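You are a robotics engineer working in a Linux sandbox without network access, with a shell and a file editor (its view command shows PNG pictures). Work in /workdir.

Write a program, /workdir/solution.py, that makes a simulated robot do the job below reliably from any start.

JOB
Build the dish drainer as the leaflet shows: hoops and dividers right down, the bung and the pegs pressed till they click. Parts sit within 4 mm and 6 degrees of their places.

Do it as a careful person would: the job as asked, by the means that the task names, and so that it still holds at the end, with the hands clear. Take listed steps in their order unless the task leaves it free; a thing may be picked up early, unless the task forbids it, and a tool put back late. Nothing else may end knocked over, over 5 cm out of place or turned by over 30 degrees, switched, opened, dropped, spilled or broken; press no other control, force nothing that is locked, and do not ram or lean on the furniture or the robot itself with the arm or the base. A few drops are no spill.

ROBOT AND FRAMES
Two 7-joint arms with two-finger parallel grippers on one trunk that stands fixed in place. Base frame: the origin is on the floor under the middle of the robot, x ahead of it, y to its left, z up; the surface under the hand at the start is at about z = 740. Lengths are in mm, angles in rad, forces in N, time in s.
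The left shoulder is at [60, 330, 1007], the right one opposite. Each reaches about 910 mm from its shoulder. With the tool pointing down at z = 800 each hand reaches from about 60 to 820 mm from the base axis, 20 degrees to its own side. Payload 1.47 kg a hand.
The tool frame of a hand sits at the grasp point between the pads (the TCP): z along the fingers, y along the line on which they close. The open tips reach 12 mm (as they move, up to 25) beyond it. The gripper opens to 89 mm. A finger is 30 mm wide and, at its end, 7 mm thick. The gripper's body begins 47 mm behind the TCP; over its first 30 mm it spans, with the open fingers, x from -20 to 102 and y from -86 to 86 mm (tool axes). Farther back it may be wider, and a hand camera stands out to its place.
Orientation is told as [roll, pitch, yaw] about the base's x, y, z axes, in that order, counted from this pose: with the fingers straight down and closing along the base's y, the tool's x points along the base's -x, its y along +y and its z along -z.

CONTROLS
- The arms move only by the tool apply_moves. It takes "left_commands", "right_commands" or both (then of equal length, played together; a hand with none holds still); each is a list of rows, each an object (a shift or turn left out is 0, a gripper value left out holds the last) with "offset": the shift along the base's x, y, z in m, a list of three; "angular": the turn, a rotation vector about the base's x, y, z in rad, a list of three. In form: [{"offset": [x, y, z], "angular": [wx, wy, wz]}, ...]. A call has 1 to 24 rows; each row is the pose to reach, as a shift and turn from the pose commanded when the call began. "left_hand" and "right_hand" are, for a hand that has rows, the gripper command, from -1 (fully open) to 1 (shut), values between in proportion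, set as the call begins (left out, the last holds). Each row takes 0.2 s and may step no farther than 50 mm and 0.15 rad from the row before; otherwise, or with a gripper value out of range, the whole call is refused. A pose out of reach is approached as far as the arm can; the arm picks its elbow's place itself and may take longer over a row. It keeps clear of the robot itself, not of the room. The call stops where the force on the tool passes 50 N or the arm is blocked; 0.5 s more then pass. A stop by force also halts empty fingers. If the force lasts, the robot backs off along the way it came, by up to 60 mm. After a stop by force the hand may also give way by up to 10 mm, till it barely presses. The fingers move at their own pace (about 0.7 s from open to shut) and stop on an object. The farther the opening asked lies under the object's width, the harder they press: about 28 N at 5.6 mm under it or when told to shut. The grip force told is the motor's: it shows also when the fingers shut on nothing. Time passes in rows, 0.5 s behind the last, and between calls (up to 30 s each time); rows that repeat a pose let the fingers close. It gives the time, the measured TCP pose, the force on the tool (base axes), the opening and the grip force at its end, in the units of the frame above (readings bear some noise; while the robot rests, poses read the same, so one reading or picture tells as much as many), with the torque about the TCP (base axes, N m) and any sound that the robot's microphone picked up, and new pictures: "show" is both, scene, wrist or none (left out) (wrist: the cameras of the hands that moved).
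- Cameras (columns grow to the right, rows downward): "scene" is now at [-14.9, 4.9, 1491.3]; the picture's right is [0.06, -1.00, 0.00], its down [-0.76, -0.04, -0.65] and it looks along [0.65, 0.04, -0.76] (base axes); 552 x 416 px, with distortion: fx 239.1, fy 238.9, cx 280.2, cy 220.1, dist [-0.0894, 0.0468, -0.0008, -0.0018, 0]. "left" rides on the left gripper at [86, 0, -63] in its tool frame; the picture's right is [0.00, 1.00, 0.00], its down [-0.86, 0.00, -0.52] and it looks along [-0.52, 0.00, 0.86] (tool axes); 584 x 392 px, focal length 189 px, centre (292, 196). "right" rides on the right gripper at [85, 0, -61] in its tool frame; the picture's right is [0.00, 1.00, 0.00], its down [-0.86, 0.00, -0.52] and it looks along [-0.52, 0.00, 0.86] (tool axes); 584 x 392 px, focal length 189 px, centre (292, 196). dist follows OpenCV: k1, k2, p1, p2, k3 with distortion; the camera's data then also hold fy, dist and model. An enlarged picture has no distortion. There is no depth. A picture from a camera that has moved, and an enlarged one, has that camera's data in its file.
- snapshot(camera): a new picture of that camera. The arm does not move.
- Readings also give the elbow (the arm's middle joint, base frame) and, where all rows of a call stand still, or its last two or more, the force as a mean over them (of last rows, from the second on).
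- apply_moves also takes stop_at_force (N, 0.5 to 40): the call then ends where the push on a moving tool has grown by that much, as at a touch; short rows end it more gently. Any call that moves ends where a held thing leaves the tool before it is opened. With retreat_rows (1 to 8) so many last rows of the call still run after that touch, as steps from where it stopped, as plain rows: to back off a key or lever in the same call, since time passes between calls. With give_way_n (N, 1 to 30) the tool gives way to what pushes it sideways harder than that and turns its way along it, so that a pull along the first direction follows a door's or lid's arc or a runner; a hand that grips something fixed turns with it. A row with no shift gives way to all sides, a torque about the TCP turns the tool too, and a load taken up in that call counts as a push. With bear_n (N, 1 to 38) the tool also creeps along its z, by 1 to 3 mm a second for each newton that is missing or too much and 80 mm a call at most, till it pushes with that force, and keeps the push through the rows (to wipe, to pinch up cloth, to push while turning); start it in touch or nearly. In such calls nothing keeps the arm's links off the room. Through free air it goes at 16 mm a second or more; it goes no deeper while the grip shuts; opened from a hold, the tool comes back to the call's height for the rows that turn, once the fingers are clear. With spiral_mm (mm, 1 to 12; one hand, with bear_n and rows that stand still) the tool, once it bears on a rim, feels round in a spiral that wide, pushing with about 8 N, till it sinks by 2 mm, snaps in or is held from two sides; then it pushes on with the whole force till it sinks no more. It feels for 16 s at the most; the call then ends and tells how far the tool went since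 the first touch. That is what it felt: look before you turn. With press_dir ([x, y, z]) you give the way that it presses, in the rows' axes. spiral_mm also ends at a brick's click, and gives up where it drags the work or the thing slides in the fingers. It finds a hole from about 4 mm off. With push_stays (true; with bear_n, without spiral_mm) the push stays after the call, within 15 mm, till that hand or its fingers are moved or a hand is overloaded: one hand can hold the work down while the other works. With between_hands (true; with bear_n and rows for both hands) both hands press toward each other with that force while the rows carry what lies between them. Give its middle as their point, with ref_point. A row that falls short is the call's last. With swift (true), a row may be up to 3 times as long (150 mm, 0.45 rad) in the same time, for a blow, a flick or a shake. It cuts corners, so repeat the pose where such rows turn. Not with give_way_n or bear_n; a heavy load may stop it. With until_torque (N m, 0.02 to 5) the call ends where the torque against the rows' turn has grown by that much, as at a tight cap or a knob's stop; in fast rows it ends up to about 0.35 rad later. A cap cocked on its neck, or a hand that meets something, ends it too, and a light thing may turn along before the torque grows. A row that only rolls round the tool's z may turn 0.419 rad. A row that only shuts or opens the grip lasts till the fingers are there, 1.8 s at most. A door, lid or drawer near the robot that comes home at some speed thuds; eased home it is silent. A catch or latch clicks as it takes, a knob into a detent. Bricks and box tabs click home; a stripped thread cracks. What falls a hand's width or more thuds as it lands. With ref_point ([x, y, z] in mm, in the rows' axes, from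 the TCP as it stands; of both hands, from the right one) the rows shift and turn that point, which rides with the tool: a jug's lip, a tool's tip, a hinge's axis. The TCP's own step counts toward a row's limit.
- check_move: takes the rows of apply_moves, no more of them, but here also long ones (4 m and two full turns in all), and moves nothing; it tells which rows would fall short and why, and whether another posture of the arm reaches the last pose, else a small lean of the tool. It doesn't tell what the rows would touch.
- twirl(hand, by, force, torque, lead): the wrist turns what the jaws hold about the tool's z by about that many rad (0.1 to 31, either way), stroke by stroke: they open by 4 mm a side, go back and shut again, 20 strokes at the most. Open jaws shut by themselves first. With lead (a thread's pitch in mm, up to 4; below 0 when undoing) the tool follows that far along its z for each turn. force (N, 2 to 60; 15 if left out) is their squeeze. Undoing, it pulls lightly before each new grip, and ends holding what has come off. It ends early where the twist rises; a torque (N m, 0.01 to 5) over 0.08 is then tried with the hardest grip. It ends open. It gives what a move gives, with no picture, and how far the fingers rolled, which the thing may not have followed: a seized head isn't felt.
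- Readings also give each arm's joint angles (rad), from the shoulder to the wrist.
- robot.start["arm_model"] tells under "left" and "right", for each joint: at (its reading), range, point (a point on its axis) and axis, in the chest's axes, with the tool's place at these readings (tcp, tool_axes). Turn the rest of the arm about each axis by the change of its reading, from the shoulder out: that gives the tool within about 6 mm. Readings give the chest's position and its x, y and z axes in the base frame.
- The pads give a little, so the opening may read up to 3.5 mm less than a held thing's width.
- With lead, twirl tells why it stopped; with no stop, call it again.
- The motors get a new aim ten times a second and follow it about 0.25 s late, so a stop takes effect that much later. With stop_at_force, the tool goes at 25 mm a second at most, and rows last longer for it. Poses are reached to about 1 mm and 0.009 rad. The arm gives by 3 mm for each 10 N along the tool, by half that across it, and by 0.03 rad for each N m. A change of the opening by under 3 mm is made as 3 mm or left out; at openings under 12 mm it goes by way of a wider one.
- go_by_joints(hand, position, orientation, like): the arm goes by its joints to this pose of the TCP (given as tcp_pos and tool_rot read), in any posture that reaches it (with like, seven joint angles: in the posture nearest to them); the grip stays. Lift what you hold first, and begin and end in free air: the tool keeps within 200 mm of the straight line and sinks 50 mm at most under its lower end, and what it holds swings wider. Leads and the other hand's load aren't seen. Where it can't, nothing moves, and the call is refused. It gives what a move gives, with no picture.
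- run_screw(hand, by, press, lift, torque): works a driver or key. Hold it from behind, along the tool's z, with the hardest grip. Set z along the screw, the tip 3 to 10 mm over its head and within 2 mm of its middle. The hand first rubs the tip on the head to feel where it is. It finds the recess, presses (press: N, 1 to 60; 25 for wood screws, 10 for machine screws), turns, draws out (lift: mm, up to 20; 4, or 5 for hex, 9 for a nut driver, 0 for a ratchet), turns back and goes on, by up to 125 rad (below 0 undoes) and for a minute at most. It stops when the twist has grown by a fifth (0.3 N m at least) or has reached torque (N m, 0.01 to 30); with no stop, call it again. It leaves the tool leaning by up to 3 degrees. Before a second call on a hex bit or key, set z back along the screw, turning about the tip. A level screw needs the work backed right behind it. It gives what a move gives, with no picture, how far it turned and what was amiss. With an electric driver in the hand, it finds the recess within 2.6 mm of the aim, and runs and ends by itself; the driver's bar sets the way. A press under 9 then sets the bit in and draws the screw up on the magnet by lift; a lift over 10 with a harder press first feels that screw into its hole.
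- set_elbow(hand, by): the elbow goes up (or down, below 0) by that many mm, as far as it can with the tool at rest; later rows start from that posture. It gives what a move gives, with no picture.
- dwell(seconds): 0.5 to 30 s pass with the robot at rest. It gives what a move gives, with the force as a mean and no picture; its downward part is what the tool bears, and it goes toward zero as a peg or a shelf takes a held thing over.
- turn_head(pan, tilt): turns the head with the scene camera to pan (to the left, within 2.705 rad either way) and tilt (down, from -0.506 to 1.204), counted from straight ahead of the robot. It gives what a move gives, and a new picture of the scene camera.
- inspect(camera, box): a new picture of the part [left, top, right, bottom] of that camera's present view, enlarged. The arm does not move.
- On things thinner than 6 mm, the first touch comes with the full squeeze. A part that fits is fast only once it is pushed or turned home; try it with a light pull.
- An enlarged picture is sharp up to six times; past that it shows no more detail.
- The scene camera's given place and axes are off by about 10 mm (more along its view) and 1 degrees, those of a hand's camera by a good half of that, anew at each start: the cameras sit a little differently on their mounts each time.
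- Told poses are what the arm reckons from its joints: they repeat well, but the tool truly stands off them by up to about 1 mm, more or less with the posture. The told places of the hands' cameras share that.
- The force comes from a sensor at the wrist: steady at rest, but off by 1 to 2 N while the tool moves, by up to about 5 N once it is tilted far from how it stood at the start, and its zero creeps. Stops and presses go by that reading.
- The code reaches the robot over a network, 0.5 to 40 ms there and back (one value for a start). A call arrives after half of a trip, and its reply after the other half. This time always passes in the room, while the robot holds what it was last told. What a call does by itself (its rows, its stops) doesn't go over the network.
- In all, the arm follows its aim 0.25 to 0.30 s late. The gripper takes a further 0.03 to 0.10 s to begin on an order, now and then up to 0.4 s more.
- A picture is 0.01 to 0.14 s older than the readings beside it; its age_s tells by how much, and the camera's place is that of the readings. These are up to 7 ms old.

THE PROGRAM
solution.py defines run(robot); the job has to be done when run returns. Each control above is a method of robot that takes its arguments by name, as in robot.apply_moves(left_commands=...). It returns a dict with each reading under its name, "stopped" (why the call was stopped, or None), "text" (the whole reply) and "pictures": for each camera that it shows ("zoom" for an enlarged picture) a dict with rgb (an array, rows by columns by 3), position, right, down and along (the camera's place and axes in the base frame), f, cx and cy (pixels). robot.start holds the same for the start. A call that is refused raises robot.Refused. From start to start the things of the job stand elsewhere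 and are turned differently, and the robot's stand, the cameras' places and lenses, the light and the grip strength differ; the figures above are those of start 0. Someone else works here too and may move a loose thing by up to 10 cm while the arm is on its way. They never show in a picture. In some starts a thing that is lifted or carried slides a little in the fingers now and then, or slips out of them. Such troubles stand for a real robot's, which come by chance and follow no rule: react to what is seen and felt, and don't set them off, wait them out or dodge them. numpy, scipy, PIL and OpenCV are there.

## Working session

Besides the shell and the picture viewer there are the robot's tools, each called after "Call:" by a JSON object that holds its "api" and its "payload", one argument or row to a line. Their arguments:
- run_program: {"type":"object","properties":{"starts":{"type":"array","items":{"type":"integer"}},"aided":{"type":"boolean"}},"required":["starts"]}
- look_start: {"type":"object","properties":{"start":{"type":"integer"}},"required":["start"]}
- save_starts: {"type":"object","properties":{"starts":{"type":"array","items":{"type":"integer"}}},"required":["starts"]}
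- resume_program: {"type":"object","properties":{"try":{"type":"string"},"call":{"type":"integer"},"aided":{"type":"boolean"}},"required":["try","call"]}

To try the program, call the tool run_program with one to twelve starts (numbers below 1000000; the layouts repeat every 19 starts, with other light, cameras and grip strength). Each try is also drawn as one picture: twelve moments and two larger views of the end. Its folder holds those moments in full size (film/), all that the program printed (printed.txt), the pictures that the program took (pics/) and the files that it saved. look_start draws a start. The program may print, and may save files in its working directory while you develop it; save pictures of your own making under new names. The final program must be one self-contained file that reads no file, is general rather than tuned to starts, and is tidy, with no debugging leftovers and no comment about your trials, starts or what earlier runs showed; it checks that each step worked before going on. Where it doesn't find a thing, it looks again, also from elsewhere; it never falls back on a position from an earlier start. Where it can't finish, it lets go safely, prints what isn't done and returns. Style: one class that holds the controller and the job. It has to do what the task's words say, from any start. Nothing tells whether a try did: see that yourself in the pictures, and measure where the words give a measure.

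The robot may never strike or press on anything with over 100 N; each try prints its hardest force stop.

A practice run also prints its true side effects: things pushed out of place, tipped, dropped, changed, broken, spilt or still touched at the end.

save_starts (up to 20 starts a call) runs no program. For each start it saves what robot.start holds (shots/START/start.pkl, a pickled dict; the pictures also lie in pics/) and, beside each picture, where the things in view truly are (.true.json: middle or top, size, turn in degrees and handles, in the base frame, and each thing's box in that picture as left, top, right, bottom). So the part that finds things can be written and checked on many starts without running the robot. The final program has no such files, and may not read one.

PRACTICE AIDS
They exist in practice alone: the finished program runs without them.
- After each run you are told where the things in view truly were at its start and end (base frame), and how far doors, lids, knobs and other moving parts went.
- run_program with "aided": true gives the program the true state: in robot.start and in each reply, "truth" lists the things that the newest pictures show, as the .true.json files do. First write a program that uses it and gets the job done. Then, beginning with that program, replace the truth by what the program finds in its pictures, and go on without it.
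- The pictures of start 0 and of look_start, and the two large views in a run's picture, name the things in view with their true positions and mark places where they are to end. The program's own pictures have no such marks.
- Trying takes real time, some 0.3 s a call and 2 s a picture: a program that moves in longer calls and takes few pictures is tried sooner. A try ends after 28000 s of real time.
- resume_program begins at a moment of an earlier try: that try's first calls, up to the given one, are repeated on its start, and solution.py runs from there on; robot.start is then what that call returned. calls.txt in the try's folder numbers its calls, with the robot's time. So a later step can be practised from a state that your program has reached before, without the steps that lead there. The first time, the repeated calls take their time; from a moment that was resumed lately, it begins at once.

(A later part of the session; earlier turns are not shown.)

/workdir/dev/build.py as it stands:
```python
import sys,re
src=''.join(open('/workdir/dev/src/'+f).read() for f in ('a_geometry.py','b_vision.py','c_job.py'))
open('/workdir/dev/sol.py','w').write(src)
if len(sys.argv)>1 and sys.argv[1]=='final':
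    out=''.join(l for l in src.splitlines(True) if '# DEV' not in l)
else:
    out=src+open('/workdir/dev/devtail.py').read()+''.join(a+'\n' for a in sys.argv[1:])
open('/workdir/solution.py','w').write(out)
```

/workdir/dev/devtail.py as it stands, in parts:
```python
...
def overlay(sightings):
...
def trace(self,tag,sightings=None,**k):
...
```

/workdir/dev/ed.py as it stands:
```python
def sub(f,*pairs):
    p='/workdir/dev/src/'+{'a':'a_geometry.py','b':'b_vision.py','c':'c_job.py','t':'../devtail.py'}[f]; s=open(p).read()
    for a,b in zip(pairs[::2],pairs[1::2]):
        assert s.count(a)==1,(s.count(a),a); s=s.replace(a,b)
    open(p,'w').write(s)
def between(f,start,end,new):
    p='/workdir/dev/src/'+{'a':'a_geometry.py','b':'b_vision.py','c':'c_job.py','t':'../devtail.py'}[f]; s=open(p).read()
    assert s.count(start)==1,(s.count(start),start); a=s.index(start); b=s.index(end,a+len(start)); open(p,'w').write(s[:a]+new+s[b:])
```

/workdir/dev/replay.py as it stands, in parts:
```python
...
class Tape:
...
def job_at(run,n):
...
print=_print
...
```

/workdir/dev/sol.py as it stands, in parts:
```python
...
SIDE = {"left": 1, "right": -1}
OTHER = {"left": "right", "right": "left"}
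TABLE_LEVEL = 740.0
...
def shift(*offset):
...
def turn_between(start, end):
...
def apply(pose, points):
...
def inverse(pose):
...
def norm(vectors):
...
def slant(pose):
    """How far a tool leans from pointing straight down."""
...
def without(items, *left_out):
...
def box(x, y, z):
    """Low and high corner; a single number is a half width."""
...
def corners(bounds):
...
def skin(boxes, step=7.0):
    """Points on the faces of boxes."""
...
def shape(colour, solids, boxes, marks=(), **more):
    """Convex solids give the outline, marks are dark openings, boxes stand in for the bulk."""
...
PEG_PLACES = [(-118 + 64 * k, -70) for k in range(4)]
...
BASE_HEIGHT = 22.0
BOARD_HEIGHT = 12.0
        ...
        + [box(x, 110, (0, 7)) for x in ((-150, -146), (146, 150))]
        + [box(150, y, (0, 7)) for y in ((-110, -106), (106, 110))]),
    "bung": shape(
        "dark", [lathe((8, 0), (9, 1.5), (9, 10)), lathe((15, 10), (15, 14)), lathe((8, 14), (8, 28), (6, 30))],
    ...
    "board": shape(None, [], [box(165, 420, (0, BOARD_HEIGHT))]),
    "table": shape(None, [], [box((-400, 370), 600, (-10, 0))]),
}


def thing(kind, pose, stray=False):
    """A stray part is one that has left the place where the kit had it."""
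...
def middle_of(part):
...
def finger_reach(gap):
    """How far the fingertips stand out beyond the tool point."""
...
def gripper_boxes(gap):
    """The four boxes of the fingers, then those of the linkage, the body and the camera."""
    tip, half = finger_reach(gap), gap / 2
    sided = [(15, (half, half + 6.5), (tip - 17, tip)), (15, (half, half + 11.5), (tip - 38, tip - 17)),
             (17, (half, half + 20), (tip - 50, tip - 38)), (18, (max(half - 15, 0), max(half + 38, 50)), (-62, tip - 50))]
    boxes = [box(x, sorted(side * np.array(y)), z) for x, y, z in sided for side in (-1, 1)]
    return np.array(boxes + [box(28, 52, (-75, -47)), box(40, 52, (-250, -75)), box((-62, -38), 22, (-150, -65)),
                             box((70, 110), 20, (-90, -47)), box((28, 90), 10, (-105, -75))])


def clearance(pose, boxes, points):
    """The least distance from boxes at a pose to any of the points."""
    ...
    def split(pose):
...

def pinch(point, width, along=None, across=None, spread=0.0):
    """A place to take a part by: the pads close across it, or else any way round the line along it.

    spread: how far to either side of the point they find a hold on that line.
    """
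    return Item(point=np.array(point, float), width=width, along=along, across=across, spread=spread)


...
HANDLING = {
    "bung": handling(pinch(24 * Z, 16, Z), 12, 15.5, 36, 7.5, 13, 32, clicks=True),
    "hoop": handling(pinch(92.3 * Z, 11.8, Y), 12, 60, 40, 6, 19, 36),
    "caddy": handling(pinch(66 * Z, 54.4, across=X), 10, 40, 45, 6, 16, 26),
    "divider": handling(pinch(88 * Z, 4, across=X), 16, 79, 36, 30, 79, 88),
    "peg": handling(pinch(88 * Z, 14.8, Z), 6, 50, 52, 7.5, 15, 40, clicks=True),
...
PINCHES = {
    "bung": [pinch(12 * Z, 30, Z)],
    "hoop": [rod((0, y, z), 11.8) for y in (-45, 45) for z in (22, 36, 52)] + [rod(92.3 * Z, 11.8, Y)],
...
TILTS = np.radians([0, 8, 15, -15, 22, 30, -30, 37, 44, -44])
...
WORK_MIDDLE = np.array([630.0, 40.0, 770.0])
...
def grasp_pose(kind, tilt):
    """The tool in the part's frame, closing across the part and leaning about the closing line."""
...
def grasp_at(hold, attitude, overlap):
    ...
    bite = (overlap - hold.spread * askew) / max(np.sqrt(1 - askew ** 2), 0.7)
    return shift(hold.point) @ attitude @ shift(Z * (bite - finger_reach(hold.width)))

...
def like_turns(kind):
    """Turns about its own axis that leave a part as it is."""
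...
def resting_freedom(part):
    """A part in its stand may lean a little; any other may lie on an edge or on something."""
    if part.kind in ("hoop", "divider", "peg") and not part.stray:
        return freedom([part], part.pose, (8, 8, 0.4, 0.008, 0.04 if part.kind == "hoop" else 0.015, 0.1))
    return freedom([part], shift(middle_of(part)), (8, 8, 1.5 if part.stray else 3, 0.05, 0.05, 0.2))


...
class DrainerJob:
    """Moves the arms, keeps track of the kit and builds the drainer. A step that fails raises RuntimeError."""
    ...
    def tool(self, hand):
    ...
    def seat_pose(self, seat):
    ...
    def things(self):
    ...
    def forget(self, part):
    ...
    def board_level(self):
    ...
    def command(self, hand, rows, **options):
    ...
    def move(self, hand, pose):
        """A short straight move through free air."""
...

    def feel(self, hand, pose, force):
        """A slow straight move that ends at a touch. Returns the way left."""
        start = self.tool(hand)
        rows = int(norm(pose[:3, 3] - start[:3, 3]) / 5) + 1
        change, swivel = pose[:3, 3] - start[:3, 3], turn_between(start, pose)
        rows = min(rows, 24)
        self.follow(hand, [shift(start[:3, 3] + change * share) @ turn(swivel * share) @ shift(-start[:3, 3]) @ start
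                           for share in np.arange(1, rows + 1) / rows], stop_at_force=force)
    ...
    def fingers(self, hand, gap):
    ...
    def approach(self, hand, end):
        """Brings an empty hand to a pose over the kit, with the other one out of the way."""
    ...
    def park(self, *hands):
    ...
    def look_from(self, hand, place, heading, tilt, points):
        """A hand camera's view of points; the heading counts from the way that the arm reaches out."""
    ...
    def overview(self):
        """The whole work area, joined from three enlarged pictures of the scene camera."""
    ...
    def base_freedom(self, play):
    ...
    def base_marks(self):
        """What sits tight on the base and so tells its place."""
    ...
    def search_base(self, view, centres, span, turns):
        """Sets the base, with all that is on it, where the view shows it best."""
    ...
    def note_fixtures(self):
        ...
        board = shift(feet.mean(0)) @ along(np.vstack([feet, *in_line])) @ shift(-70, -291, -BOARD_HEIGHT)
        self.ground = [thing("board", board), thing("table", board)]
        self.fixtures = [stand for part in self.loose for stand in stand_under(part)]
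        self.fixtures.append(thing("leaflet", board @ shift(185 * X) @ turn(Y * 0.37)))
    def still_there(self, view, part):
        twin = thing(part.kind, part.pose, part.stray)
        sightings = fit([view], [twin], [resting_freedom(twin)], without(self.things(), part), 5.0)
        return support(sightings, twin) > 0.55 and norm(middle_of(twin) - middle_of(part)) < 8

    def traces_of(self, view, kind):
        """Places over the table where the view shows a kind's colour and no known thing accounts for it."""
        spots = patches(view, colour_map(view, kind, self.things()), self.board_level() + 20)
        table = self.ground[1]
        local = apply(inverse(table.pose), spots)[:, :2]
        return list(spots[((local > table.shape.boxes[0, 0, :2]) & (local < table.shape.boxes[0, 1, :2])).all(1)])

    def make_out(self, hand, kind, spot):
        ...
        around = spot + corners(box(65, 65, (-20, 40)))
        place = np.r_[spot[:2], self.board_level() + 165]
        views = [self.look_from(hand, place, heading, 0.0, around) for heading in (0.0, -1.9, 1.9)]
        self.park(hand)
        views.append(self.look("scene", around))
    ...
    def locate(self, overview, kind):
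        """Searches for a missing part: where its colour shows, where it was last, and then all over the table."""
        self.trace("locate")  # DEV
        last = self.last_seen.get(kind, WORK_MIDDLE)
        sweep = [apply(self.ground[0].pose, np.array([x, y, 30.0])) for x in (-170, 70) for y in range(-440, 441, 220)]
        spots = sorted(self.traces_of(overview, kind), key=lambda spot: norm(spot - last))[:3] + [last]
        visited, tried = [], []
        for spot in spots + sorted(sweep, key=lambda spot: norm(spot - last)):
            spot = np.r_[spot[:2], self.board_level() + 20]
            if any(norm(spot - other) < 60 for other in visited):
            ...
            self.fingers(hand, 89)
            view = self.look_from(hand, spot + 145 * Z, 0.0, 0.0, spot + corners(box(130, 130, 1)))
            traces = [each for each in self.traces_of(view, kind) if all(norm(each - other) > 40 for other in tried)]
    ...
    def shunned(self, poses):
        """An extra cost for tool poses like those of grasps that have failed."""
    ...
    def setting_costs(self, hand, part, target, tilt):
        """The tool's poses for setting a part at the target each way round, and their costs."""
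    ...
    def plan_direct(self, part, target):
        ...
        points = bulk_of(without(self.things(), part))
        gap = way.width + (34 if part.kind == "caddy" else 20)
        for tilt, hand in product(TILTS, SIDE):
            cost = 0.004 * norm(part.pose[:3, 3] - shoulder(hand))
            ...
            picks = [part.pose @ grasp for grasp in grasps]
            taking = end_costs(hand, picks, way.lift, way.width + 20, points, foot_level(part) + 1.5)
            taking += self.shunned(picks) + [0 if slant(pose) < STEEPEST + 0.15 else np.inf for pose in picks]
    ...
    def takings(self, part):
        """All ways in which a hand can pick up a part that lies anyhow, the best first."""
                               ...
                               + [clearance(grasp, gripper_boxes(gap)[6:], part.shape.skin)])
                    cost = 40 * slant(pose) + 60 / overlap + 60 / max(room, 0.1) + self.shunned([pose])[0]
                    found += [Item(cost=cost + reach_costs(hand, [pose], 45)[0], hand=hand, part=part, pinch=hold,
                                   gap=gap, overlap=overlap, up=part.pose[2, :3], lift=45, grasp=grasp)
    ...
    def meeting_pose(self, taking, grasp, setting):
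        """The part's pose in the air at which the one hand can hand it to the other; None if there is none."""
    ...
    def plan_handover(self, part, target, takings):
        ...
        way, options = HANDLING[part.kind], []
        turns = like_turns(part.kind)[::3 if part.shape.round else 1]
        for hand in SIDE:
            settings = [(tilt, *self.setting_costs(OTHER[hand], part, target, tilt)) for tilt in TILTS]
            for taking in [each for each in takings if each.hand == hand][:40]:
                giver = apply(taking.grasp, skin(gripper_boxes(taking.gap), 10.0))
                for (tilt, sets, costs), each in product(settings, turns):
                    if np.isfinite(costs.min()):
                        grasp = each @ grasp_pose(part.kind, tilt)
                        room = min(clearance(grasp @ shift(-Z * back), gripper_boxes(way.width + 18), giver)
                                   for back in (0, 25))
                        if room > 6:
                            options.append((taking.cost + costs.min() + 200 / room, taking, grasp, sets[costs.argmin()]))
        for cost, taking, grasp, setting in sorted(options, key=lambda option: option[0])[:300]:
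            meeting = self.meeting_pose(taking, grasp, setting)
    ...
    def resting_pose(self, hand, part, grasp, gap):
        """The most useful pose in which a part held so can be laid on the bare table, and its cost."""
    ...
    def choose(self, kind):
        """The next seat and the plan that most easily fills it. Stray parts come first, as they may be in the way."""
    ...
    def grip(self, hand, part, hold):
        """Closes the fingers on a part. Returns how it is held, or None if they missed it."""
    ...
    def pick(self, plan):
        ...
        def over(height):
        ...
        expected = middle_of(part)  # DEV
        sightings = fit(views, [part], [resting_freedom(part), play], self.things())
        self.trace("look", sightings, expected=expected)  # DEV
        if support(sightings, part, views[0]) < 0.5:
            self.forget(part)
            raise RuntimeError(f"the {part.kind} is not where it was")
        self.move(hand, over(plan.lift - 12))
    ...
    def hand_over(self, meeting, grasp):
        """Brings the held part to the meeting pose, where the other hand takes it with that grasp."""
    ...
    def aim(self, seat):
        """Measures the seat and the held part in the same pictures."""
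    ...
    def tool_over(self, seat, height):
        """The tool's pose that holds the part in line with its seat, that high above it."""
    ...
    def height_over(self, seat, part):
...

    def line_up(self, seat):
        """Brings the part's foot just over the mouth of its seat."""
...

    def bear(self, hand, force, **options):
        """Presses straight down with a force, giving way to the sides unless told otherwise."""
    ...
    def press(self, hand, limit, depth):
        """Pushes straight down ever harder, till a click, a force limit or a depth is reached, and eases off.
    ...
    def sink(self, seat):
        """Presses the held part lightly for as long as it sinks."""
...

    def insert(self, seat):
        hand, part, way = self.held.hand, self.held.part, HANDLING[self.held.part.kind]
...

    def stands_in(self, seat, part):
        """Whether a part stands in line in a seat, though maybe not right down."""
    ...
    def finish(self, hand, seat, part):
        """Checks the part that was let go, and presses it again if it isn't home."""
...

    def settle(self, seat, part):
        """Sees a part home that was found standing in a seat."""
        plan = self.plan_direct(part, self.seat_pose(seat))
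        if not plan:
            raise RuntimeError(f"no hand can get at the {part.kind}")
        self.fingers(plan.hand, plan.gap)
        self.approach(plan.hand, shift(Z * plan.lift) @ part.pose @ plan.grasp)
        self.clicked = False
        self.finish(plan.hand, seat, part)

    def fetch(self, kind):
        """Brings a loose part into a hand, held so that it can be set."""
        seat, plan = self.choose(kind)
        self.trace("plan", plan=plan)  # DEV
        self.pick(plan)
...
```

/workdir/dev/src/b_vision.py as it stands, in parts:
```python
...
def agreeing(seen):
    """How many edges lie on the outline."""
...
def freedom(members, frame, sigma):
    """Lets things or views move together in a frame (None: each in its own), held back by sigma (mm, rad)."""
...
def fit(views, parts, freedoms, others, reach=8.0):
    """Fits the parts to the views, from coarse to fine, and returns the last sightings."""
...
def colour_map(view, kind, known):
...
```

```bash
cd /workdir/dev && cat > e3.py <<'EOF'
from ed import *
# shapes
sub('a','''        + [box(150, y, (0, 7)) for y in ((-110, -106), (106, 110))]),''','''        + [box(150, y, (0, 7)) for y in ((-110, -106), (106, 110))]
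        + [box(3, 3, (0, 11)) + (x, y, 0) for x, y in PEG_PLACES]),''',
'''    "table": shape(None, [], [box((-400, 370), 600, (-10, 0))]),
''','''    "table": shape(None, [], [box((-400, 370), 600, (-10, 0))]),
    "walls": shape(None, [], [box((-400, 370), (600, 620), (0, 400)), box((370, 390), 600, (0, 400))]),
''',
'''    sided = [(15, (half, half + 6.5), (tip - 17, tip)), (15, (half, half + 11.5), (tip - 38, tip - 17)),
             (17, (half, half + 20), (tip - 50, tip - 38)), (18, (max(half - 15, 0), max(half + 38, 50)), (-62, tip - 50))]
''','''    sided = [(15, (half, half + 6.5), (tip - 17, tip)),
             (15, (half, half + 11.5), (tip - 38, tip - 17)),
             (17, (half, half + 20), (tip - 50, tip - 38)),
             (18, (max(half - 15, 0), max(half + 38, 50)), (-62, tip - 50))]
''')
# A
sub('c','''        self.ground = [thing("board", board), thing("table", board)]
''','''        self.ground = [thing(kind, board) for kind in ("board", "table", "walls")]
''',
'''        sightings = fit([view], [twin], [resting_freedom(twin)], without(self.things(), part), 5.0)
        return support(sightings, twin) > 0.55 and norm(middle_of(twin) - middle_of(part)) < 8
''','''        seen, = fit([view], [twin], [resting_freedom(twin)], without(self.things(), part), 5.0)
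        out_of_sight = seen.shown < 0.15 * seen.total
        return out_of_sight or support([seen], twin) > 0.55 and norm(middle_of(twin) - middle_of(part)) < 8
''',
'''        table = self.ground[1]
        local = apply(inverse(table.pose), spots)[:, :2]
        return list(spots[((local > table.shape.boxes[0, 0, :2]) & (local < table.shape.boxes[0, 1, :2])).all(1)])
''','''        x, y, _ = apply(inverse(self.ground[0].pose), spots).T
        return list(spots[(x > -400) & (x < 260) & (abs(y) < 570)])

    def lookout(self, spot):
        """A place over a spot from which to look at it, away from the walls behind the board and to its left."""
        board = self.ground[0].pose
        x, y, _ = apply(inverse(board), spot)
        return apply(board, np.array([min(x, 110), min(y, 470), BOARD_HEIGHT + 165]))
''',
'''        place = np.r_[spot[:2], self.board_level() + 165]
        views = [self.look_from(hand, place, heading, 0.0, around) for heading in (0.0, -1.9, 1.9)]
''','''        views = [self.look_from(hand, self.lookout(spot), heading, 0.0, around) for heading in (0.0, -1.9, 1.9)]
''',
'''        """Searches for a missing part: where its colour shows, where it was last, and then all over the table."""
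''','''        """Searches for a missing part: round where it was last, where its colour shows, and all over the table."""
''',
'''        spots = sorted(self.traces_of(overview, kind), key=lambda spot: norm(spot - last))[:3] + [last]
        visited, tried = [], []
''','''        spots = sorted(self.traces_of(overview, kind), key=lambda spot: norm(spot - last))[:3]
        spots.insert(sum(norm((spot - last)[:2]) < 200 for spot in spots), last)
        visited, tried = [], []
''',
'''self.look_from(hand, spot + 145 * Z, 0.0, 0.0, spot + corners(box(130, 130, 1)))''','''self.look_from(hand, self.lookout(spot), 0.0, 0.0, spot + corners(box(130, 130, 1)))''')
# D
sub('c','''    """A part in its stand may lean a little; any other may lie on an edge or on something."""
    if part.kind in ("hoop", "divider", "peg") and not part.stray:
        return freedom([part], part.pose, (8, 8, 0.4, 0.008, 0.04 if part.kind == "hoop" else 0.015, 0.1))
    return freedom([part], shift(middle_of(part)), (8, 8, 1.5 if part.stray else 3, 0.05, 0.05, 0.2))
''','''    """A stray part has been seen from all sides; one in its stand may lean a little, any other rest on an edge."""
    if part.stray:
        return freedom([part], shift(middle_of(part)), (2, 2, 0.6, 0.015, 0.015, 0.05))
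    if part.kind in ("hoop", "divider", "peg"):
        return freedom([part], part.pose, (8, 8, 0.4, 0.008, 0.04 if part.kind == "hoop" else 0.015, 0.1))
    return freedom([part], shift(middle_of(part)), (8, 8, 3, 0.05, 0.05, 0.2))
''',
'''        sightings = fit(views, [part], [resting_freedom(part), play], self.things())
''','''        sightings = fit(views, [part], [resting_freedom(part), play], self.things(), 4.0 if part.stray else 8.0)
''',
'''        if support(sightings, part, views[0]) < 0.5:
            self.forget(part)
''','''        if support(sightings, part, None if part.stray else views[0]) < 0.5:
            self.failed_grasps += [over(0)] * part.stray
            self.forget(part)
''')
# E
sub('c','''def pinch(point, width, along=None, across=None, spread=0.0):''','''def pinch(point, width, along=None, across=None, spread=0.0, aside=0.0):''',
'''    spread: how far to either side of the point they find a hold on that line.
''','''    spread: how far to either side of the point they find a hold on that line; aside: how far off their middle it is.
''',
'''across=across, spread=spread)''','''across=across, spread=spread, aside=aside)''',
'''    "bung": [pinch(12 * Z, 30, Z)],''','''    "bung": [pinch(12 * Z, 30, Z, aside=aside) for aside in (0, -9, 9)],''',
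'''attitude @ shift(Z * (bite - finger_reach(hold.width)))''','''attitude @ shift(hold.aside, 0, bite - finger_reach(hold.width))''',
'''                    cost = 40 * slant(pose) + 60 / overlap + 60 / max(room, 0.1) + self.shunned([pose])[0]
''','''                    cost = 40 * slant(pose) + 60 / overlap + 60 / max(room, 0.1) + abs(hold.aside) / 2
                    cost += self.shunned([pose])[0]
''')
between('c','''            settings = [(tilt, *self.setting_costs(OTHER''','''        for cost, taking, grasp, setting in sorted(''','''            settings = [(tilt, *self.setting_costs(OTHER[hand], part, target, tilt)) for tilt in TILTS]
            grasps = [(each @ grasp_pose(part.kind, tilt), sets[costs.argmin()], costs.min())
                      for (tilt, sets, costs), each in product(settings, turns) if np.isfinite(costs.min())]
            for taking in [each for each in takings if each.hand == hand][:120]:
                giver = np.r_[gripper_boxes(taking.gap), gripper_boxes(taking.pinch.width)[:4]]
                giver = apply(taking.grasp, np.r_[skin(giver[2:-4], 10.0), skin(giver[[0, 1, -4, -3]], 4.0)])
                for grasp, setting, cost in grasps:
                    room = clearance(grasp, taker, giver)
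                    if room > 3:
                        options.append((taking.cost + cost + 200 / room, taking, grasp, setting))
''')
sub('c','''        turns = like_turns(part.kind)[::3 if part.shape.round else 1]
''','''        turns = like_turns(part.kind)[::3 if part.shape.round else 1]
        wide = gripper_boxes(way.width + 18)
        taker = np.r_[wide, wide - 25 * Z, gripper_boxes(way.width)[:4]]
''')
# F
between('c','''    def settle(self, seat, part):''','''    def fetch(''','''    def settle(self, seat, part):
        """Sees a part home that was found standing in a seat."""
        way = HANDLING[part.kind]
        options = [(cost, hand, pose) for hand, tilt in product(SIDE, TILTS)
                   for pose, cost in zip(*self.setting_costs(hand, part, self.seat_pose(seat), tilt))]
        cost, hand, pose = min(options, key=lambda option: option[0])
        if np.isinf(cost):
            raise RuntimeError(f"no hand can get at the {part.kind}")
        self.fingers(hand, way.width + 11)
        self.approach(hand, shift(Z * (way.lift + self.height_over(seat, part))) @ pose)
        self.clicked = False
        self.finish(hand, seat, part)

''')
sub('c','''        gap = way.width + (34 if part.kind == "caddy" else 20)
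''','''        gap = way.width + (11 if part.stray else 20) * (1.7 if part.kind == "caddy" else 1)
''','''way.lift, way.width + 20, points, foot_level''','''way.lift, gap, points, foot_level''')
# G
sub('c','''    def feel(self, hand, pose, force):
        """A slow straight move that ends at a touch. Returns the way left."""
        start = self.tool(hand)
        rows = int(norm(pose[:3, 3] - start[:3, 3]) / 5) + 1
        change, swivel = pose[:3, 3] - start[:3, 3], turn_between(start, pose)
        rows = min(rows, 24)
''','''    def feel(self, hand, pose, force, pace=5.0):
        """A slow straight move, by pace (mm) a row, that ends at a touch. Returns the way left."""
        start = self.tool(hand)
        change, swivel = pose[:3, 3] - start[:3, 3], turn_between(start, pose)
        rows = min(int(norm(change) / pace) + 1, 24)
''')
between('c','''    def line_up(self, seat):''','''    def bear(''','''    def line_up(self, seat, offset=(0, 0)):
        """Brings the part's foot just over the mouth of its seat, or that far beside it."""
        hand, part, entry = self.held.hand, self.held.part, HANDLING[self.held.part.kind].entry
        aside = self.seat_pose(seat)[:3, :2] @ offset
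        self.move(hand, shift(aside) @ self.tool_over(seat, entry + 2))
        for _ in range(2):
            miss = (self.seat_pose(seat)[:3, 3] + aside - part.pose[:3, 3]) * (1, 1, 0)
            self.trace("line", miss=shift(miss))  # DEV
            if norm(miss) < 0.7:
                break
            self.command(hand, [{"offset": (miss / 1000).tolist()}])

    def find_pocket(self, seat):
        """Tries round the aim till the held caddy enters its pocket, with touches too light to tip it in the grip."""
        hand, part = self.held.hand, self.held.part
        for offset in 1.7 * np.array([(0, 0), (0, -1), (0, 1), (-1, 0), (1, 0), (-1, -1), (1, 1), (-1, 1), (1, -1),
                                      (0, -2), (0, 2)]):
            self.line_up(seat, offset)
            self.feel(hand, shift(Z * (5 - self.height_over(seat, part))) @ self.tool(hand), 4.0, pace=1.0)
            self.trace("grope", hand=hand, height=self.height_over(seat, part))  # DEV
            if self.height_over(seat, part) < 8.5:
                return True
        return False

''')
between('c','''    def insert(self, seat):''','''    def stands_in(''','''    def lower(self, seat, with_spiral):
        """Lowers the held part into its seat as far as it goes under a light press."""
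        hand, part, way = self.held.hand, self.held.part, HANDLING[self.held.part.kind]
        if part.kind != "caddy":
            self.line_up(seat)
        elif not self.find_pocket(seat):
            return
        self.feel(hand, shift(-Z * (self.height_over(seat, part) + 2.5)) @ self.tool(hand), 5.0)
        self.trace("down", hand=hand, height=self.height_over(seat, part))  # DEV
        if with_spiral and self.height_over(seat, part) > way.entry - 4:
            self.bear(hand, 12.0, spiral_mm=3.0)
        if not way.clicks or self.height_over(seat, part) > way.engaged:
            self.sink(seat)

    def insert(self, seat):
        hand, part, way = self.held.hand, self.held.part, HANDLING[self.held.part.kind]
        self.clicked = False
        for attempt in range(3):
            self.aim(seat)
            self.lower(seat, with_spiral=attempt > 0)
            height = self.height_over(seat, part)
            self.trace("down", hand=hand, height=height)  # DEV
            if height < way.engaged:
                if way.clicks and not self.clicked:
                    self.press(hand, 36.0, height + 3)
                return
            self.feel(hand, shift(Z * (way.hover - height)) @ self.tool(hand), 15.0)
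        raise RuntimeError(f"the {part.kind} doesn't go into its place")

''')
EOF
python3 e3.py && python3 build.py && cat > t_plan.py <<'EOF'
# t_plan.py RUN STATE kind: plans for a kind at a state
exec(open('/workdir/dev/replay.py').read().split("if __name__")[0])
for a in sys.argv[1:]:
    run,st,kind=a.split(':')
    j=job_at(run,int(st)); j.reading=j.reading; j.robot.verbose=1; j.failed_grasps=[]
    j.ground=[thing(k,j.ground[0].pose) for k in("board","table","walls")]
    t0=time.time()
    try:
        seat,plan=j.choose(kind); j.trace('p',plan=plan); print('   aside',plan.pinch.aside,'gap',plan.gap,'%.1fs'%(time.time()-t0))
    except RuntimeError as e: print(a,e)
EOF
grep -h "plan .*\(lambda\|lay_down\)" ../runs/022*/trace.txt | cut -c1-150; for s in 47 48 49 50; do grep -H "plan .*\(lambda\|lay_down\)" ../runs/022_start$s/trace.txt | awk -v s=$s -F'[: ]' '{print "022_start" s ":" $2 ":" $5}'; done | tr '\n' ' ' > /tmp/plans.txt; python3 t_plan.py $(cat /tmp/plans.txt)
```

```text
955 t1474 plan peg left tilt 0 cost 27 q4 1.90 q7 -1.5 <lambda> pinch [ 0.  0. 38.] w 14.8 overlap 7.0
63 t100 plan bung left tilt 20 cost 84 q4 0.80 q7 0.4 <lambda> pinch [ 0.  0. 12.] w 30 overlap 4.5
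176 t308 plan bung right tilt 14 cost 67 q4 2.41 q7 0.2 <lambda> pinch [ 0.  0. 12.] w 30 overlap 7.0
499 t762 plan divider left tilt 0 cost 32 q4 2.23 q7 0.8 <lambda> pinch [ 0.  0. 20.] w 47 overlap 12.0
600 t912 plan peg right tilt 0 cost 38 q4 2.20 q7 -1.2 <lambda> pinch [0. 0. 5.] w 19.4 overlap 7.0
674 t1025 plan peg right tilt 0 cost 19 q4 2.42 q7 -0.1 <lambda> pinch [0. 0. 5.] w 19.4 overlap 7.0
698 t1072 plan peg right tilt 0 cost 19 q4 2.42 q7 -0.1 <lambda> pinch [0. 0. 5.] w 19.4 overlap 7.0
722 t1117 plan peg right tilt 0 cost 19 q4 2.42 q7 -0.1 <lambda> pinch [0. 0. 5.] w 19.4 overlap 7.0
746 t1162 plan peg right tilt 0 cost 18 q4 2.42 q7 -0.1 <lambda> pinch [0. 0. 5.] w 19.4 overlap 7.0
770 t1208 plan peg right tilt 0 cost 18 q4 2.42 q7 -0.1 <lambda> pinch [0. 0. 5.] w 19.4 overlap 7.0
794 t1254 plan peg right tilt 0 cost 19 q4 2.42 q7 -0.1 <lambda> pinch [0. 0. 5.] w 19.4 overlap 7.0
63 t100 plan bung right tilt 0 cost 67 q4 1.11 q7 -1.5 <lambda> pinch [ 0.  0. 12.] w 30 overlap 7.0
90 t147 plan bung right tilt 0 cost 72 q4 1.10 q7 1.7 <lambda> pinch [ 0.  0. 12.] w 30 overlap 7.0
117 t194 plan bung left tilt 14 cost 79 q4 1.37 q7 2.3 <lambda> pinch [ 0.  0. 12.] w 30 overlap 4.5
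234 t360 plan hoop right tilt 0 cost 34 q4 1.73 q7 -1.2 <lambda> pinch [ 0. 45. 22.] w 11.8 overlap 4.5
346 t531 plan caddy right tilt 38 cost 246 q4 1.14 q7 -1.1 lay_down pinch [-20.   0.  40.] w 80 overlap 12.0
377 t588 plan caddy left tilt 0 cost 18 q4 2.36 q7 1.2 <lambda> pinch [  0. -42.  30.] w 54.4 overlap 12.0
467 t721 plan divider left tilt 0 cost 29 q4 2.27 q7 1.7 <lambda> pinch [  0. -20.  25.] w 4 overlap 12.0
955 t1474 p peg left tilt 0 cost 30 q4 1.90 q7 -1.5 <lambda> pinch [ 0.  0. 38.] w 14.8 overlap 7.0
   aside 0.0 gap 27.8 10.0s
63 t100 p bung left tilt 20 cost 123 q4 1.22 q7 0.3 <lambda> pinch [ 0.  0. 12.] w 30 overlap 2.0
   aside 9 gap 43 4.1s
176 t308 p bung left tilt 20 cost 124 q4 2.39 q7 1.7 <lambda> pinch [ 0.  0. 12.] w 30 overlap 2.0
   aside 9 gap 43 20.3s
499 t762 p divider left tilt 0 cost 32 q4 2.23 q7 0.8 <lambda> pinch [ 0.  0. 20.] w 47 overlap 12.0
   aside 0.0 gap 60 1.5s
600 t912 p peg right tilt 0 cost 38 q4 2.20 q7 -1.2 <lambda> pinch [0. 0. 5.] w 19.4 overlap 7.0
   aside 0.0 gap 32.4 46.5s
674 t1025 p peg right tilt 0 cost 19 q4 2.42 q7 -0.1 <lambda> pinch [0. 0. 5.] w 19.4 overlap 7.0
   aside 0.0 gap 32.4 30.7s
698 t1072 p peg right tilt 0 cost 19 q4 2.42 q7 -0.1 <lambda> pinch [0. 0. 5.] w 19.4 overlap 7.0
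   aside 0.0 gap 32.4 30.7s
722 t1117 p peg right tilt 0 cost 19 q4 2.42 q7 -0.1 <lambda> pinch [0. 0. 5.] w 19.4 overlap 7.0
   aside 0.0 gap 32.4 30.0s
746 t1162 p peg right tilt 0 cost 18 q4 2.42 q7 -0.1 <lambda> pinch [0. 0. 5.] w 19.4 overlap 7.0
   aside 0.0 gap 32.4 32.7s
770 t1208 p peg right tilt 0 cost 18 q4 2.42 q7 -0.1 <lambda> pinch [0. 0. 5.] w 19.4 overlap 7.0
   aside 0.0 gap 32.4 34.0s
794 t1254 p peg right tilt 0 cost 19 q4 2.42 q7 -0.1 <lambda> pinch [0. 0. 5.] w 19.4 overlap 7.0
   aside 0.0 gap 32.4 33.6s
63 t100 p bung left tilt 14 cost 114 q4 1.41 q7 -0.9 <lambda> pinch [ 0.  0. 12.] w 30 overlap 2.0
   aside 9 gap 43 6.4s
90 t147 p bung left tilt 14 cost 134 q4 1.41 q7 -0.9 <lambda> pinch [ 0.  0. 12.] w 30 overlap 2.0
   aside 9 gap 43 6.7s
117 t194 p bung left tilt 14 cost 113 q4 1.41 q7 -0.9 <lambda> pinch [ 0.  0. 12.] w 30 overlap 2.0
   aside 9 gap 43 6.3s
234 t360 p hoop right tilt 0 cost 34 q4 1.73 q7 -1.2 <lambda> pinch [ 0. 45. 22.] w 11.8 overlap 4.5
   aside 0.0 gap 24.8 3.5s
346 t531 p caddy right tilt 38 cost 246 q4 1.14 q7 -1.1 lay_down pinch [-20.   0.  40.] w 80 overlap 12.0
   aside 0.0 gap 89 1.3s
377 t588 p caddy left tilt 0 cost 21 q4 2.36 q7 1.2 <lambda> pinch [  0. -42.  30.] w 54.4 overlap 12.0
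   aside 0.0 gap 67.4 2.7s
467 t721 p divider left tilt 0 cost 29 q4 2.27 q7 1.7 <lambda> pinch [  0. -20.  25.] w 4 overlap 12.0
   aside 0.0 gap 17 3.5s
```

```bash
cd /workdir/dev && cat t_from.py; cat tr.sh; cat > e4.py <<'EOF'
from ed import *
between('c','''    def plan_handover(self, part, target, takings):''','''    def resting_pose(''','''    def handover_grasps(self, hand, part, target):
        """The grasps by its top with which a hand can set a part, each with the tool's pose for that and its cost."""
        turns = like_turns(part.kind)[::3 if part.shape.round else 1]
        settings = [(tilt, *self.setting_costs(hand, part, target, tilt)) for tilt in TILTS]
        return [(each @ grasp_pose(part.kind, tilt), sets[costs.argmin()], costs.min())
                for (tilt, sets, costs), each in product(settings, turns) if np.isfinite(costs.min())]

    def plan_handover(self, part, target, takings):
        """One hand picks the part up, and the other takes it over by its top; None if that can't be done."""
        width = HANDLING[part.kind].width
        taker = np.r_[gripper_boxes(width + 18), gripper_boxes(width + 18) - 25 * Z, gripper_boxes(width)[:2]]
        grasps = {hand: self.handover_grasps(OTHER[hand], part, target) for hand in SIDE}
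        for first in range(0, 240, 30):
            options = []
            for taking in takings[first:first + 30]:
                tips = np.r_[gripper_boxes(taking.gap)[:2], gripper_boxes(taking.pinch.width)[:2]]
                giver = apply(taking.grasp, np.r_[skin(tips, 5.0), skin(gripper_boxes(taking.gap)[2:], 12.0)])
                for grasp, setting, cost in grasps[taking.hand]:
                    room = clearance(grasp, taker, giver)
                    if room > 3:
                        options.append((taking.cost + cost + 200 / room, taking, grasp, setting))
            for cost, taking, grasp, setting in sorted(options, key=lambda option: option[0])[:150]:
                meeting = self.meeting_pose(taking, grasp, setting)
                if meeting is not None:
                    return Item(**dict(vars(taking), cost=cost, then=lambda: self.hand_over(meeting, grasp)))
        return None

''')
EOF
python3 e4.py && python3 build.py && python3 t_plan.py $(cat /tmp/plans.txt | tr ' ' '\n' | grep -v ":\(698\|722\|746\|770\|794\):")
```

```text
# replay a tape from a saved state: t_from.py RUN N kind
exec(open('/workdir/dev/replay.py').read().split("if __name__")[0])
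j=job_at(sys.argv[1],int(sys.argv[2]))
try:
    for k in sys.argv[3:]: j.mount(k)
except (End,RuntimeError) as e: print(e)
#!/bin/bash
# tr.sh RUN from to [width]
awk -v a=$2 -v b=$3 '($1+0>=a && $1+0<=b && $2 ~ /^t/ && $3!="calib") || (/^Setback|STOP/ && last>=a && last<=b) {print} $2 ~ /^t/ {last=$1+0}' /workdir/runs/$1*/trace.txt | sed 's/\[ */[/g; s/  */ /g; s/-0\. /0 /g; s/-0\.\]/0]/g; s/; the commanded pose.*//' | cut -c1-${4:-190}
955 t1474 p peg left tilt 0 cost 30 q4 1.90 q7 -1.5 <lambda> pinch [ 0.  0. 38.] w 14.8 overlap 7.0
   aside 0.0 gap 27.8 5.9s
63 t100 p bung left tilt 20 cost 119 q4 1.22 q7 0.3 <lambda> pinch [ 0.  0. 12.] w 30 overlap 2.0
   aside 9 gap 43 3.8s
176 t308 p bung left tilt 20 cost 119 q4 2.39 q7 -1.4 <lambda> pinch [ 0.  0. 12.] w 30 overlap 2.0
   aside 9 gap 43 12.6s
499 t762 p divider left tilt 0 cost 32 q4 2.23 q7 0.8 <lambda> pinch [ 0.  0. 20.] w 47 overlap 12.0
   aside 0.0 gap 60 1.2s
600 t912 p peg right tilt 0 cost 38 q4 2.20 q7 -1.2 <lambda> pinch [0. 0. 5.] w 19.4 overlap 7.0
   aside 0.0 gap 32.4 8.6s
674 t1025 p peg right tilt 0 cost 19 q4 2.42 q7 -0.1 <lambda> pinch [0. 0. 5.] w 19.4 overlap 7.0
   aside 0.0 gap 32.4 7.0s
63 t100 p bung left tilt 14 cost 111 q4 1.41 q7 -0.9 <lambda> pinch [ 0.  0. 12.] w 30 overlap 2.0
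   aside 9 gap 43 4.4s
90 t147 p bung left tilt 14 cost 143 q4 1.41 q7 -0.9 <lambda> pinch [ 0.  0. 12.] w 30 overlap 2.0
   aside 9 gap 43 4.4s
117 t194 p bung left tilt 14 cost 111 q4 1.41 q7 -0.9 <lambda> pinch [ 0.  0. 12.] w 30 overlap 2.0
   aside 9 gap 43 4.5s
234 t360 p hoop right tilt 0 cost 34 q4 1.73 q7 -1.2 <lambda> pinch [ 0. 45. 22.] w 11.8 overlap 4.5
   aside 0.0 gap 24.8 3.3s
346 t531 p caddy right tilt 38 cost 246 q4 1.14 q7 -1.1 lay_down pinch [-20.   0.  40.] w 80 overlap 12.0
   aside 0.0 gap 89 1.2s
377 t588 p caddy left tilt 0 cost 21 q4 2.36 q7 1.2 <lambda> pinch [  0. -42.  30.] w 54.4 overlap 12.0
   aside 0.0 gap 67.4 1.8s
467 t721 p divider left tilt 0 cost 29 q4 2.27 q7 1.7 <lambda> pinch [  0. -20.  25.] w 4 overlap 12.0
   aside 0.0 gap 17 1.8s
```

```bash
cd /workdir && python3 dev/build.py "$(cat dev/x_drop.py)"
```

```text
(no output)
```

Call:
{"api": "run_program", "payload": {
  "starts": [48,49,51,52],
  "aided": true
}}

```text
start 48: the program ran to its end; ended at 997 s after 671 calls; force stops 0; side effects: none; picture: runs/023_start48/film.png
truly, at the start (base frame, mm): drainer base middle [588.0, 105.0, 769.0], turned -90.0 degrees; plate hoop middle [668.0, 310.0, 802.0], turned -90.0 degrees; plate hoop middle [668.0, 353.0, 802.0], turned -90.0 degrees; plate hoop middle [667.0, 396.0, 802.0], turned -90.0 degrees; plate hoop middle [667.0, 439.0, 802.0], turned -90.0 degrees; plate hoop middle [667.0, 482.0, 802.0], turned -90.0 degrees; flatware caddy middle [705.0, -145.0, 792.0], turned 104.0 degrees; caddy divider middle [513.0, 335.0, 800.0], turned -90.0 degrees; caddy divider middle [512.0, 415.0, 800.0], turned -90.0 degrees; glass peg middle [499.0, -95.0, 803.0], turned -90.0 degrees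; glass peg middle [499.0, -153.0, 803.0], turned -90.0 degrees; glass peg middle [500.0, -211.0, 803.0], turned -90.0 degrees; glass peg middle [500.0, -269.0, 803.0], turned -90.0 degrees; drain bung middle [659.0, -289.0, 767.0], turned -177.0 degrees; beige kit board middle [598.0, 105.0, 758.0], turned -90.0 degrees
truly, at the end (base frame, mm): drainer base middle [588.0, 105.0, 769.0], turned -90.0 degrees; plate hoop middle [630.0, 87.0, 808.0], turned 90.0 degrees; plate hoop middle [630.0, 122.0, 808.0], turned -90.0 degrees; plate hoop middle [630.0, 156.0, 808.0], turned -90.0 degrees; plate hoop middle [630.0, 190.0, 808.0], turned -90.0 degrees; plate hoop middle [630.0, 223.0, 808.0], turned -90.0 degrees; flatware caddy middle [631.0, 5.0, 814.0], turned 90.0 degrees; caddy divider middle [648.0, 5.0, 826.0], turned -90.0 degrees; caddy divider middle [487.0, 347.0, 763.0], turned -2.0 degrees; glass peg middle [518.0, 223.0, 826.0], turned -61.0 degrees; glass peg middle [518.0, 159.0, 826.0], turned -95.0 degrees; glass peg middle [518.0, 94.0, 826.0], turned -75.0 degrees; glass peg middle [518.0, 30.0, 826.0], turned -63.0 degrees; drain bung middle [519.0, -17.0, 780.0], turned -12.0 degrees
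DROP bung call 43 row 7/17 at [ 596. -168.  857.]
Setback: the bung slipped out of the fingers.
DROP hoop call 119 row 3/14 at [665. 298. 910.]
Setback: the hoop slipped out of the fingers.
DROP caddy call 276 row 3/12 at [ 699. -132.  886.]
Setback: the caddy slipped out of the fingers.
Setback: the caddy is not where it was.
Setback: the caddy is not where it was.
  HEARD 440 thud
DROP divider call 440 row 6/23 at [513. 414. 981.]
Setback: the divider slipped out of the fingers.
Setback: no hand can get at a divider.
Setback: no hand can get at a divider.
Setback: no hand can get at a divider.
Setback: no hand can get at a divider.
Setback: no hand can get at a divider.
Setback: no hand can get at a divider.
SKIP divider
DROP peg call 521 row 3/16 at [ 500. -140.  913.]
Setback: the peg slipped out of the fingers.
DROP peg call 595 row 1/16 at [ 499. -211.  913.]
Setback: the peg slipped out of the fingers.
The drainer is built.
calls 671 real 1363 cpu 91

start 49: the program ran to its end; ended at 673 s after 491 calls; force stops 0; side effects: wj dr caddy on the floor; picture: runs/023_start49/film.png
truly, at the start (base frame, mm): drainer base middle [650.0, 155.0, 769.0], turned -90.0 degrees; plate hoop middle [730.0, 360.0, 802.0], turned -90.0 degrees; plate hoop middle [730.0, 403.0, 802.0], turned -90.0 degrees; plate hoop middle [730.0, 446.0, 802.0], turned -90.0 degrees; plate hoop middle [730.0, 489.0, 802.0], turned -90.0 degrees; plate hoop middle [730.0, 532.0, 802.0], turned -90.0 degrees; flatware caddy middle [703.0, -93.0, 792.0], turned -43.0 degrees; caddy divider middle [575.0, 385.0, 800.0], turned -90.0 degrees; caddy divider middle [575.0, 465.0, 800.0], turned -90.0 degrees; glass peg middle [560.0, -45.0, 803.0], turned -90.0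 degrees; glass peg middle [560.0, -103.0, 803.0], turned -90.0 degrees; glass peg middle [560.0, -161.0, 803.0], turned -90.0 degrees; glass peg middle [560.0, -219.0, 803.0], turned -90.0 degrees; drain bung middle [627.0, -204.0, 767.0], turned 84.0 degrees; beige kit board middle [660.0, 155.0, 758.0], turned -90.0 degrees
truly, at the end (base frame, mm): drainer base middle [650.0, 155.0, 769.0], turned -90.0 degrees; plate hoop middle [692.0, 137.0, 808.0], turned -90.0 degrees; plate hoop middle [691.0, 171.0, 808.0], turned -90.0 degrees; plate hoop middle [691.0, 205.0, 808.0], turned -90.0 degrees; plate hoop middle [691.0, 239.0, 808.0], turned -90.0 degrees; plate hoop middle [691.0, 273.0, 808.0], turned -90.0 degrees; flatware caddy middle [115.0, -383.0, 27.0], turned -163.0 degrees; caddy divider middle [575.0, 385.0, 800.0], turned -90.0 degrees; caddy divider middle [575.0, 465.0, 800.0], turned -90.0 degrees; glass peg middle [580.0, 273.0, 826.0], turned -67.0 degrees; glass peg middle [580.0, 209.0, 826.0], turned -67.0 degrees; glass peg middle [580.0, 145.0, 826.0], turned -86.0 degrees; glass peg middle [580.0, 81.0, 826.0], turned -60.0 degrees; drain bung middle [580.0, 33.0, 780.0], turned -97.0 degrees
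  HEARD 43 thud
DROP bung call 43 row 5/21 at [ 627. -205.  918.]
Setback: the bung slipped out of the fingers.
DROP hoop call 164 row 3/14 at [728. 432. 911.]
Setback: the hoop slipped out of the fingers.
DROP caddy call 262 row 10/17 at [692.  21. 886.]
Setback: the caddy slipped out of the fingers.
Setback: no hand can get at a caddy.
Setback: no hand can get at a caddy.
Setback: no hand can get at a caddy.
Setback: no hand can get at a caddy.
Setback: no hand can get at a caddy.
Setback: no hand can get at a caddy.
SKIP caddy
DROP peg call 325 row 6/16 at [568.  74. 912.]
Setback: the peg slipped out of the fingers.
DROP peg call 383 row 8/16 at [572.  93. 913.]
Setback: the peg slipped out of the fingers.
  HEARD 457 thud
  HEARD 458 thud
The drainer is built.
calls 491 real 1088 cpu 58

start 51: the program ran to its end; ended at 2782 s after 1639 calls; force stops 0; side effects: none; picture: runs/023_start51/film.png
truly, at the start (base frame, mm): drainer base middle [594.0, 66.0, 769.0], turned -106.0 degrees; plate hoop middle [661.0, 271.0, 802.0], turned -91.0 degrees; plate hoop middle [662.0, 314.0, 802.0], turned -91.0 degrees; plate hoop middle [663.0, 357.0, 802.0], turned -91.0 degrees; plate hoop middle [664.0, 400.0, 802.0], turned -91.0 degrees; plate hoop middle [665.0, 443.0, 802.0], turned -91.0 degrees; flatware caddy middle [718.0, -233.0, 792.0], turned -72.0 degrees; caddy divider middle [506.0, 300.0, 800.0], turned -91.0 degrees; caddy divider middle [508.0, 380.0, 800.0], turned -91.0 degrees; glass peg middle [482.0, -130.0, 803.0], turned -91.0 degrees; glass peg middle [480.0, -188.0, 803.0], turned -91.0 degrees; glass peg middle [479.0, -246.0, 803.0], turned -91.0 degrees; glass peg middle [478.0, -304.0, 803.0], turned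 -91.0 degrees; drain bung middle [615.0, -234.0, 767.0], turned 37.0 degrees; beige kit board middle [586.0, 68.0, 758.0], turned -91.0 degrees
truly, at the end (base frame, mm): drainer base middle [594.0, 66.0, 769.0], turned -106.0 degrees; plate hoop middle [629.0, 37.0, 808.0], turned -106.0 degrees; plate hoop middle [639.0, 70.0, 808.0], turned -106.0 degrees; plate hoop middle [648.0, 103.0, 808.0], turned -106.0 degrees; plate hoop middle [658.0, 135.0, 808.0], turned -106.0 degrees; plate hoop middle [667.0, 168.0, 808.0], turned -106.0 degrees; flatware caddy middle [606.0, -42.0, 814.0], turned 74.0 degrees; caddy divider middle [549.0, 315.0, 754.0], turned 4.0 degrees; caddy divider middle [623.0, -46.0, 826.0], turned -106.0 degrees; glass peg middle [560.0, 199.0, 826.0], turned -52.0 degrees; glass peg middle [542.0, 137.0, 826.0], turned -65.0 degrees; glass peg middle [524.0, 76.0, 826.0], turned -21.0 degrees; glass peg middle [506.0, 14.0, 826.0], turned -67.0 degrees; drain bung middle [629.0, -236.0, 765.0], turned 48.0 degrees
Setback: the bung is not where it was.
Setback: no loose bung is to be seen.
Setback: no loose bung is to be seen.
Setback: no loose bung is to be seen.
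Setback: no loose bung is to be seen.
DROP bung call 677 row 3/14 at [ 608. -223.  855.]
Setback: the bung slipped out of the fingers.
SKIP bung
DROP hoop call 779 row 6/15 at [666. 326. 911.]
Setback: the hoop slipped out of the fingers.
Setback: the hoop is not where it was gripped.
Setback: the hoop is not where it was gripped.
Setback: the hoop is not where it was gripped.
  HEARD 853 thud
DROP caddy call 923 row 8/14 at [625. -73. 886.]
Setback: the caddy slipped out of the fingers.
  HEARD 944 thud
Setback: the fingers can't take the caddy this way.
Setback: the caddy is not where it was.
Setback: the fingers can't take the caddy this way.
  HEARD 1264 thud
DROP divider call 1264 row 8/21 at [519. 259. 982.]
Setback: the divider slipped out of the fingers.
Setback: the fingers can't take the divider this way.
Setback: the fingers can't take the divider this way.
Setback: the fingers can't take the divider this way.
Setback: the fingers can't take the divider this way.
Setback: the fingers can't take the divider this way.
Setback: the fingers can't take the divider this way.
SKIP divider
DROP peg call 1498 row 2/12 at [ 488. -146.  899.]
Setback: the peg slipped out of the fingers.
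DROP peg call 1560 row 6/12 at [507. -44. 904.]
Setback: the peg slipped out of the fingers.
The drainer is built.
calls 1636 real 2803 cpu 230

start 52: the program ran to its end; ended at 38 s after 122 calls; force stops 0; side effects: none; picture: runs/023_start52/film.png
truly, at the start (base frame, mm): drainer base middle [580.0, -51.0, 769.0], turned -92.0 degrees; plate hoop middle [668.0, 150.0, 802.0], turned -92.0 degrees; plate hoop middle [670.0, 193.0, 802.0], turned -92.0 degrees; plate hoop middle [672.0, 236.0, 802.0], turned -92.0 degrees; plate hoop middle [674.0, 279.0, 802.0], turned -92.0 degrees; plate hoop middle [676.0, 322.0, 802.0], turned -92.0 degrees; flatware caddy middle [716.0, -405.0, 792.0], turned 9.0 degrees; caddy divider middle [515.0, 182.0, 800.0], turned -92.0 degrees; caddy divider middle [518.0, 262.0, 800.0], turned -92.0 degrees; glass peg middle [482.0, -247.0, 803.0], turned -92.0 degrees; glass peg middle [479.0, -305.0, 803.0], turned -92.0 degrees; glass peg middle [477.0, -363.0, 803.0], turned -92.0 degrees; glass peg middle [475.0, -421.0, 803.0], turned -92.0 degrees; drain bung middle [605.0, -460.0, 767.0], turned -44.0 degrees; beige kit board middle [590.0, -52.0, 758.0], turned -92.0 degrees; dish drainer leaflet middle [897.0, -30.0, 873.0], turned -91.0 degrees
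truly, at the end (base frame, mm): drainer base middle [580.0, -51.0, 769.0], turned -92.0 degrees; plate hoop middle [668.0, 150.0, 802.0], turned -92.0 degrees; plate hoop middle [670.0, 193.0, 802.0], turned -92.0 degrees; plate hoop middle [672.0, 236.0, 802.0], turned -92.0 degrees; plate hoop middle [674.0, 279.0, 802.0], turned -92.0 degrees; plate hoop middle [676.0, 322.0, 802.0], turned -92.0 degrees; flatware caddy middle [716.0, -405.0, 792.0], turned 9.0 degrees; caddy divider middle [515.0, 182.0, 800.0], turned -92.0 degrees; caddy divider middle [518.0, 262.0, 800.0], turned -92.0 degrees; glass peg middle [482.0, -247.0, 803.0], turned -92.0 degrees; glass peg middle [479.0, -305.0, 803.0], turned -92.0 degrees; glass peg middle [477.0, -363.0, 803.0], turned -92.0 degrees; glass peg middle [475.0, -421.0, 803.0], turned -92.0 degrees; drain bung middle [605.0, -460.0, 767.0], turned -44.0 degrees
Setback: the base is not to be seen.
Setback: the base is not to be seen.
Setback: the base is not to be seen.
Setback: the base is not to be seen.
Setback: the base is not to be seen.
Setback: the base is not to be seen.
SKIP bung
Setback: the base is not to be seen.
Setback: the base is not to be seen.
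Setback: the base is not to be seen.
Setback: the base is not to be seen.
Setback: the base is not to be seen.
Setback: the base is not to be seen.
SKIP hoop
Setback: the base is not to be seen.
Setback: the base is not to be seen.
Setback: the base is not to be seen.
Setback: the base is not to be seen.
Setback: the base is not to be seen.
Setback: the base is not to be seen.
SKIP hoop
Setback: the base is not to be seen.
Setback: the base is not to be seen.
Setback: the base is not to be seen.
Setback: the base is not to be seen.
Setback: the base is not to be seen.
Setback: the base is not to be seen.
SKIP hoop
Setback: the base is not to be seen.
Setback: the base is not to be seen.
Setback: the base is not to be seen.
Setback: the base is not to be seen.
Setback: the base is not to be seen.
Setback: the base is not to be seen.
SKIP hoop
Setback: the base is not to be seen.
Setback: the base is not to be seen.
Setback: the base is not to be seen.
Setback: the base is not to be seen.
Setback: the base is not to be seen.
Setback: the base is not to be seen.
SKIP hoop
Setback: the base is not to be seen.
Setback: the base is not to be seen.
Setback: the base is not to be seen.
Setback: the base is not to be seen.
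Not done: caddy, divider, divider, peg, peg, peg, peg
calls 122 real 127 cpu 29
```

```bash
cd /workdir/dev && cat > t_base.py <<'EOF'
exec(open('/workdir/dev/replay.py').read().split("if __name__")[0])
t=Tape(sys.argv[1]); j=DrainerJob(t); j.park(*SIDE); v=j.overview()
cv2.imwrite('/tmp/v/a.jpg',(np.clip(v.image/1.15,0,1)*255).astype('u1')[...,::-1])
m=colour_map(v,'base',[]); cv2.imwrite('/tmp/v/b.jpg',(m*255).astype('u1'))
j.base = thing("base", shift(WORK_MIDDLE[:2], TABLE_LEVEL + BOARD_HEIGHT + BASE_HEIGHT))
print(j.search_base(v,[j.base.pose[:3,3].copy()],260,np.radians(np.arange(0,360,3))), j.base.pose[:3,3], np.degrees(np.arctan2(*j.base.pose[1::-1,0])))
S=fit([v], j.base_marks(), [j.base_freedom(3.0)], j.things(), 8.0); print(agreeing(S[0]),S[0].shown,j.base.pose[:3,3]); cv2.imwrite('/tmp/v/c.jpg',overlay(S))
cv2.imwrite('/tmp/v/m.jpg',np.vstack([cv2.imread('/tmp/v/c.jpg'),cv2.imread('/tmp/v/b.jpg')]))
EOF
python3 build.py; python3 t_base.py 023_start52
```

```text
True [573. -35. 774.] -93.00000000000003
75 235 [573.8 -35.5 773.9]
```

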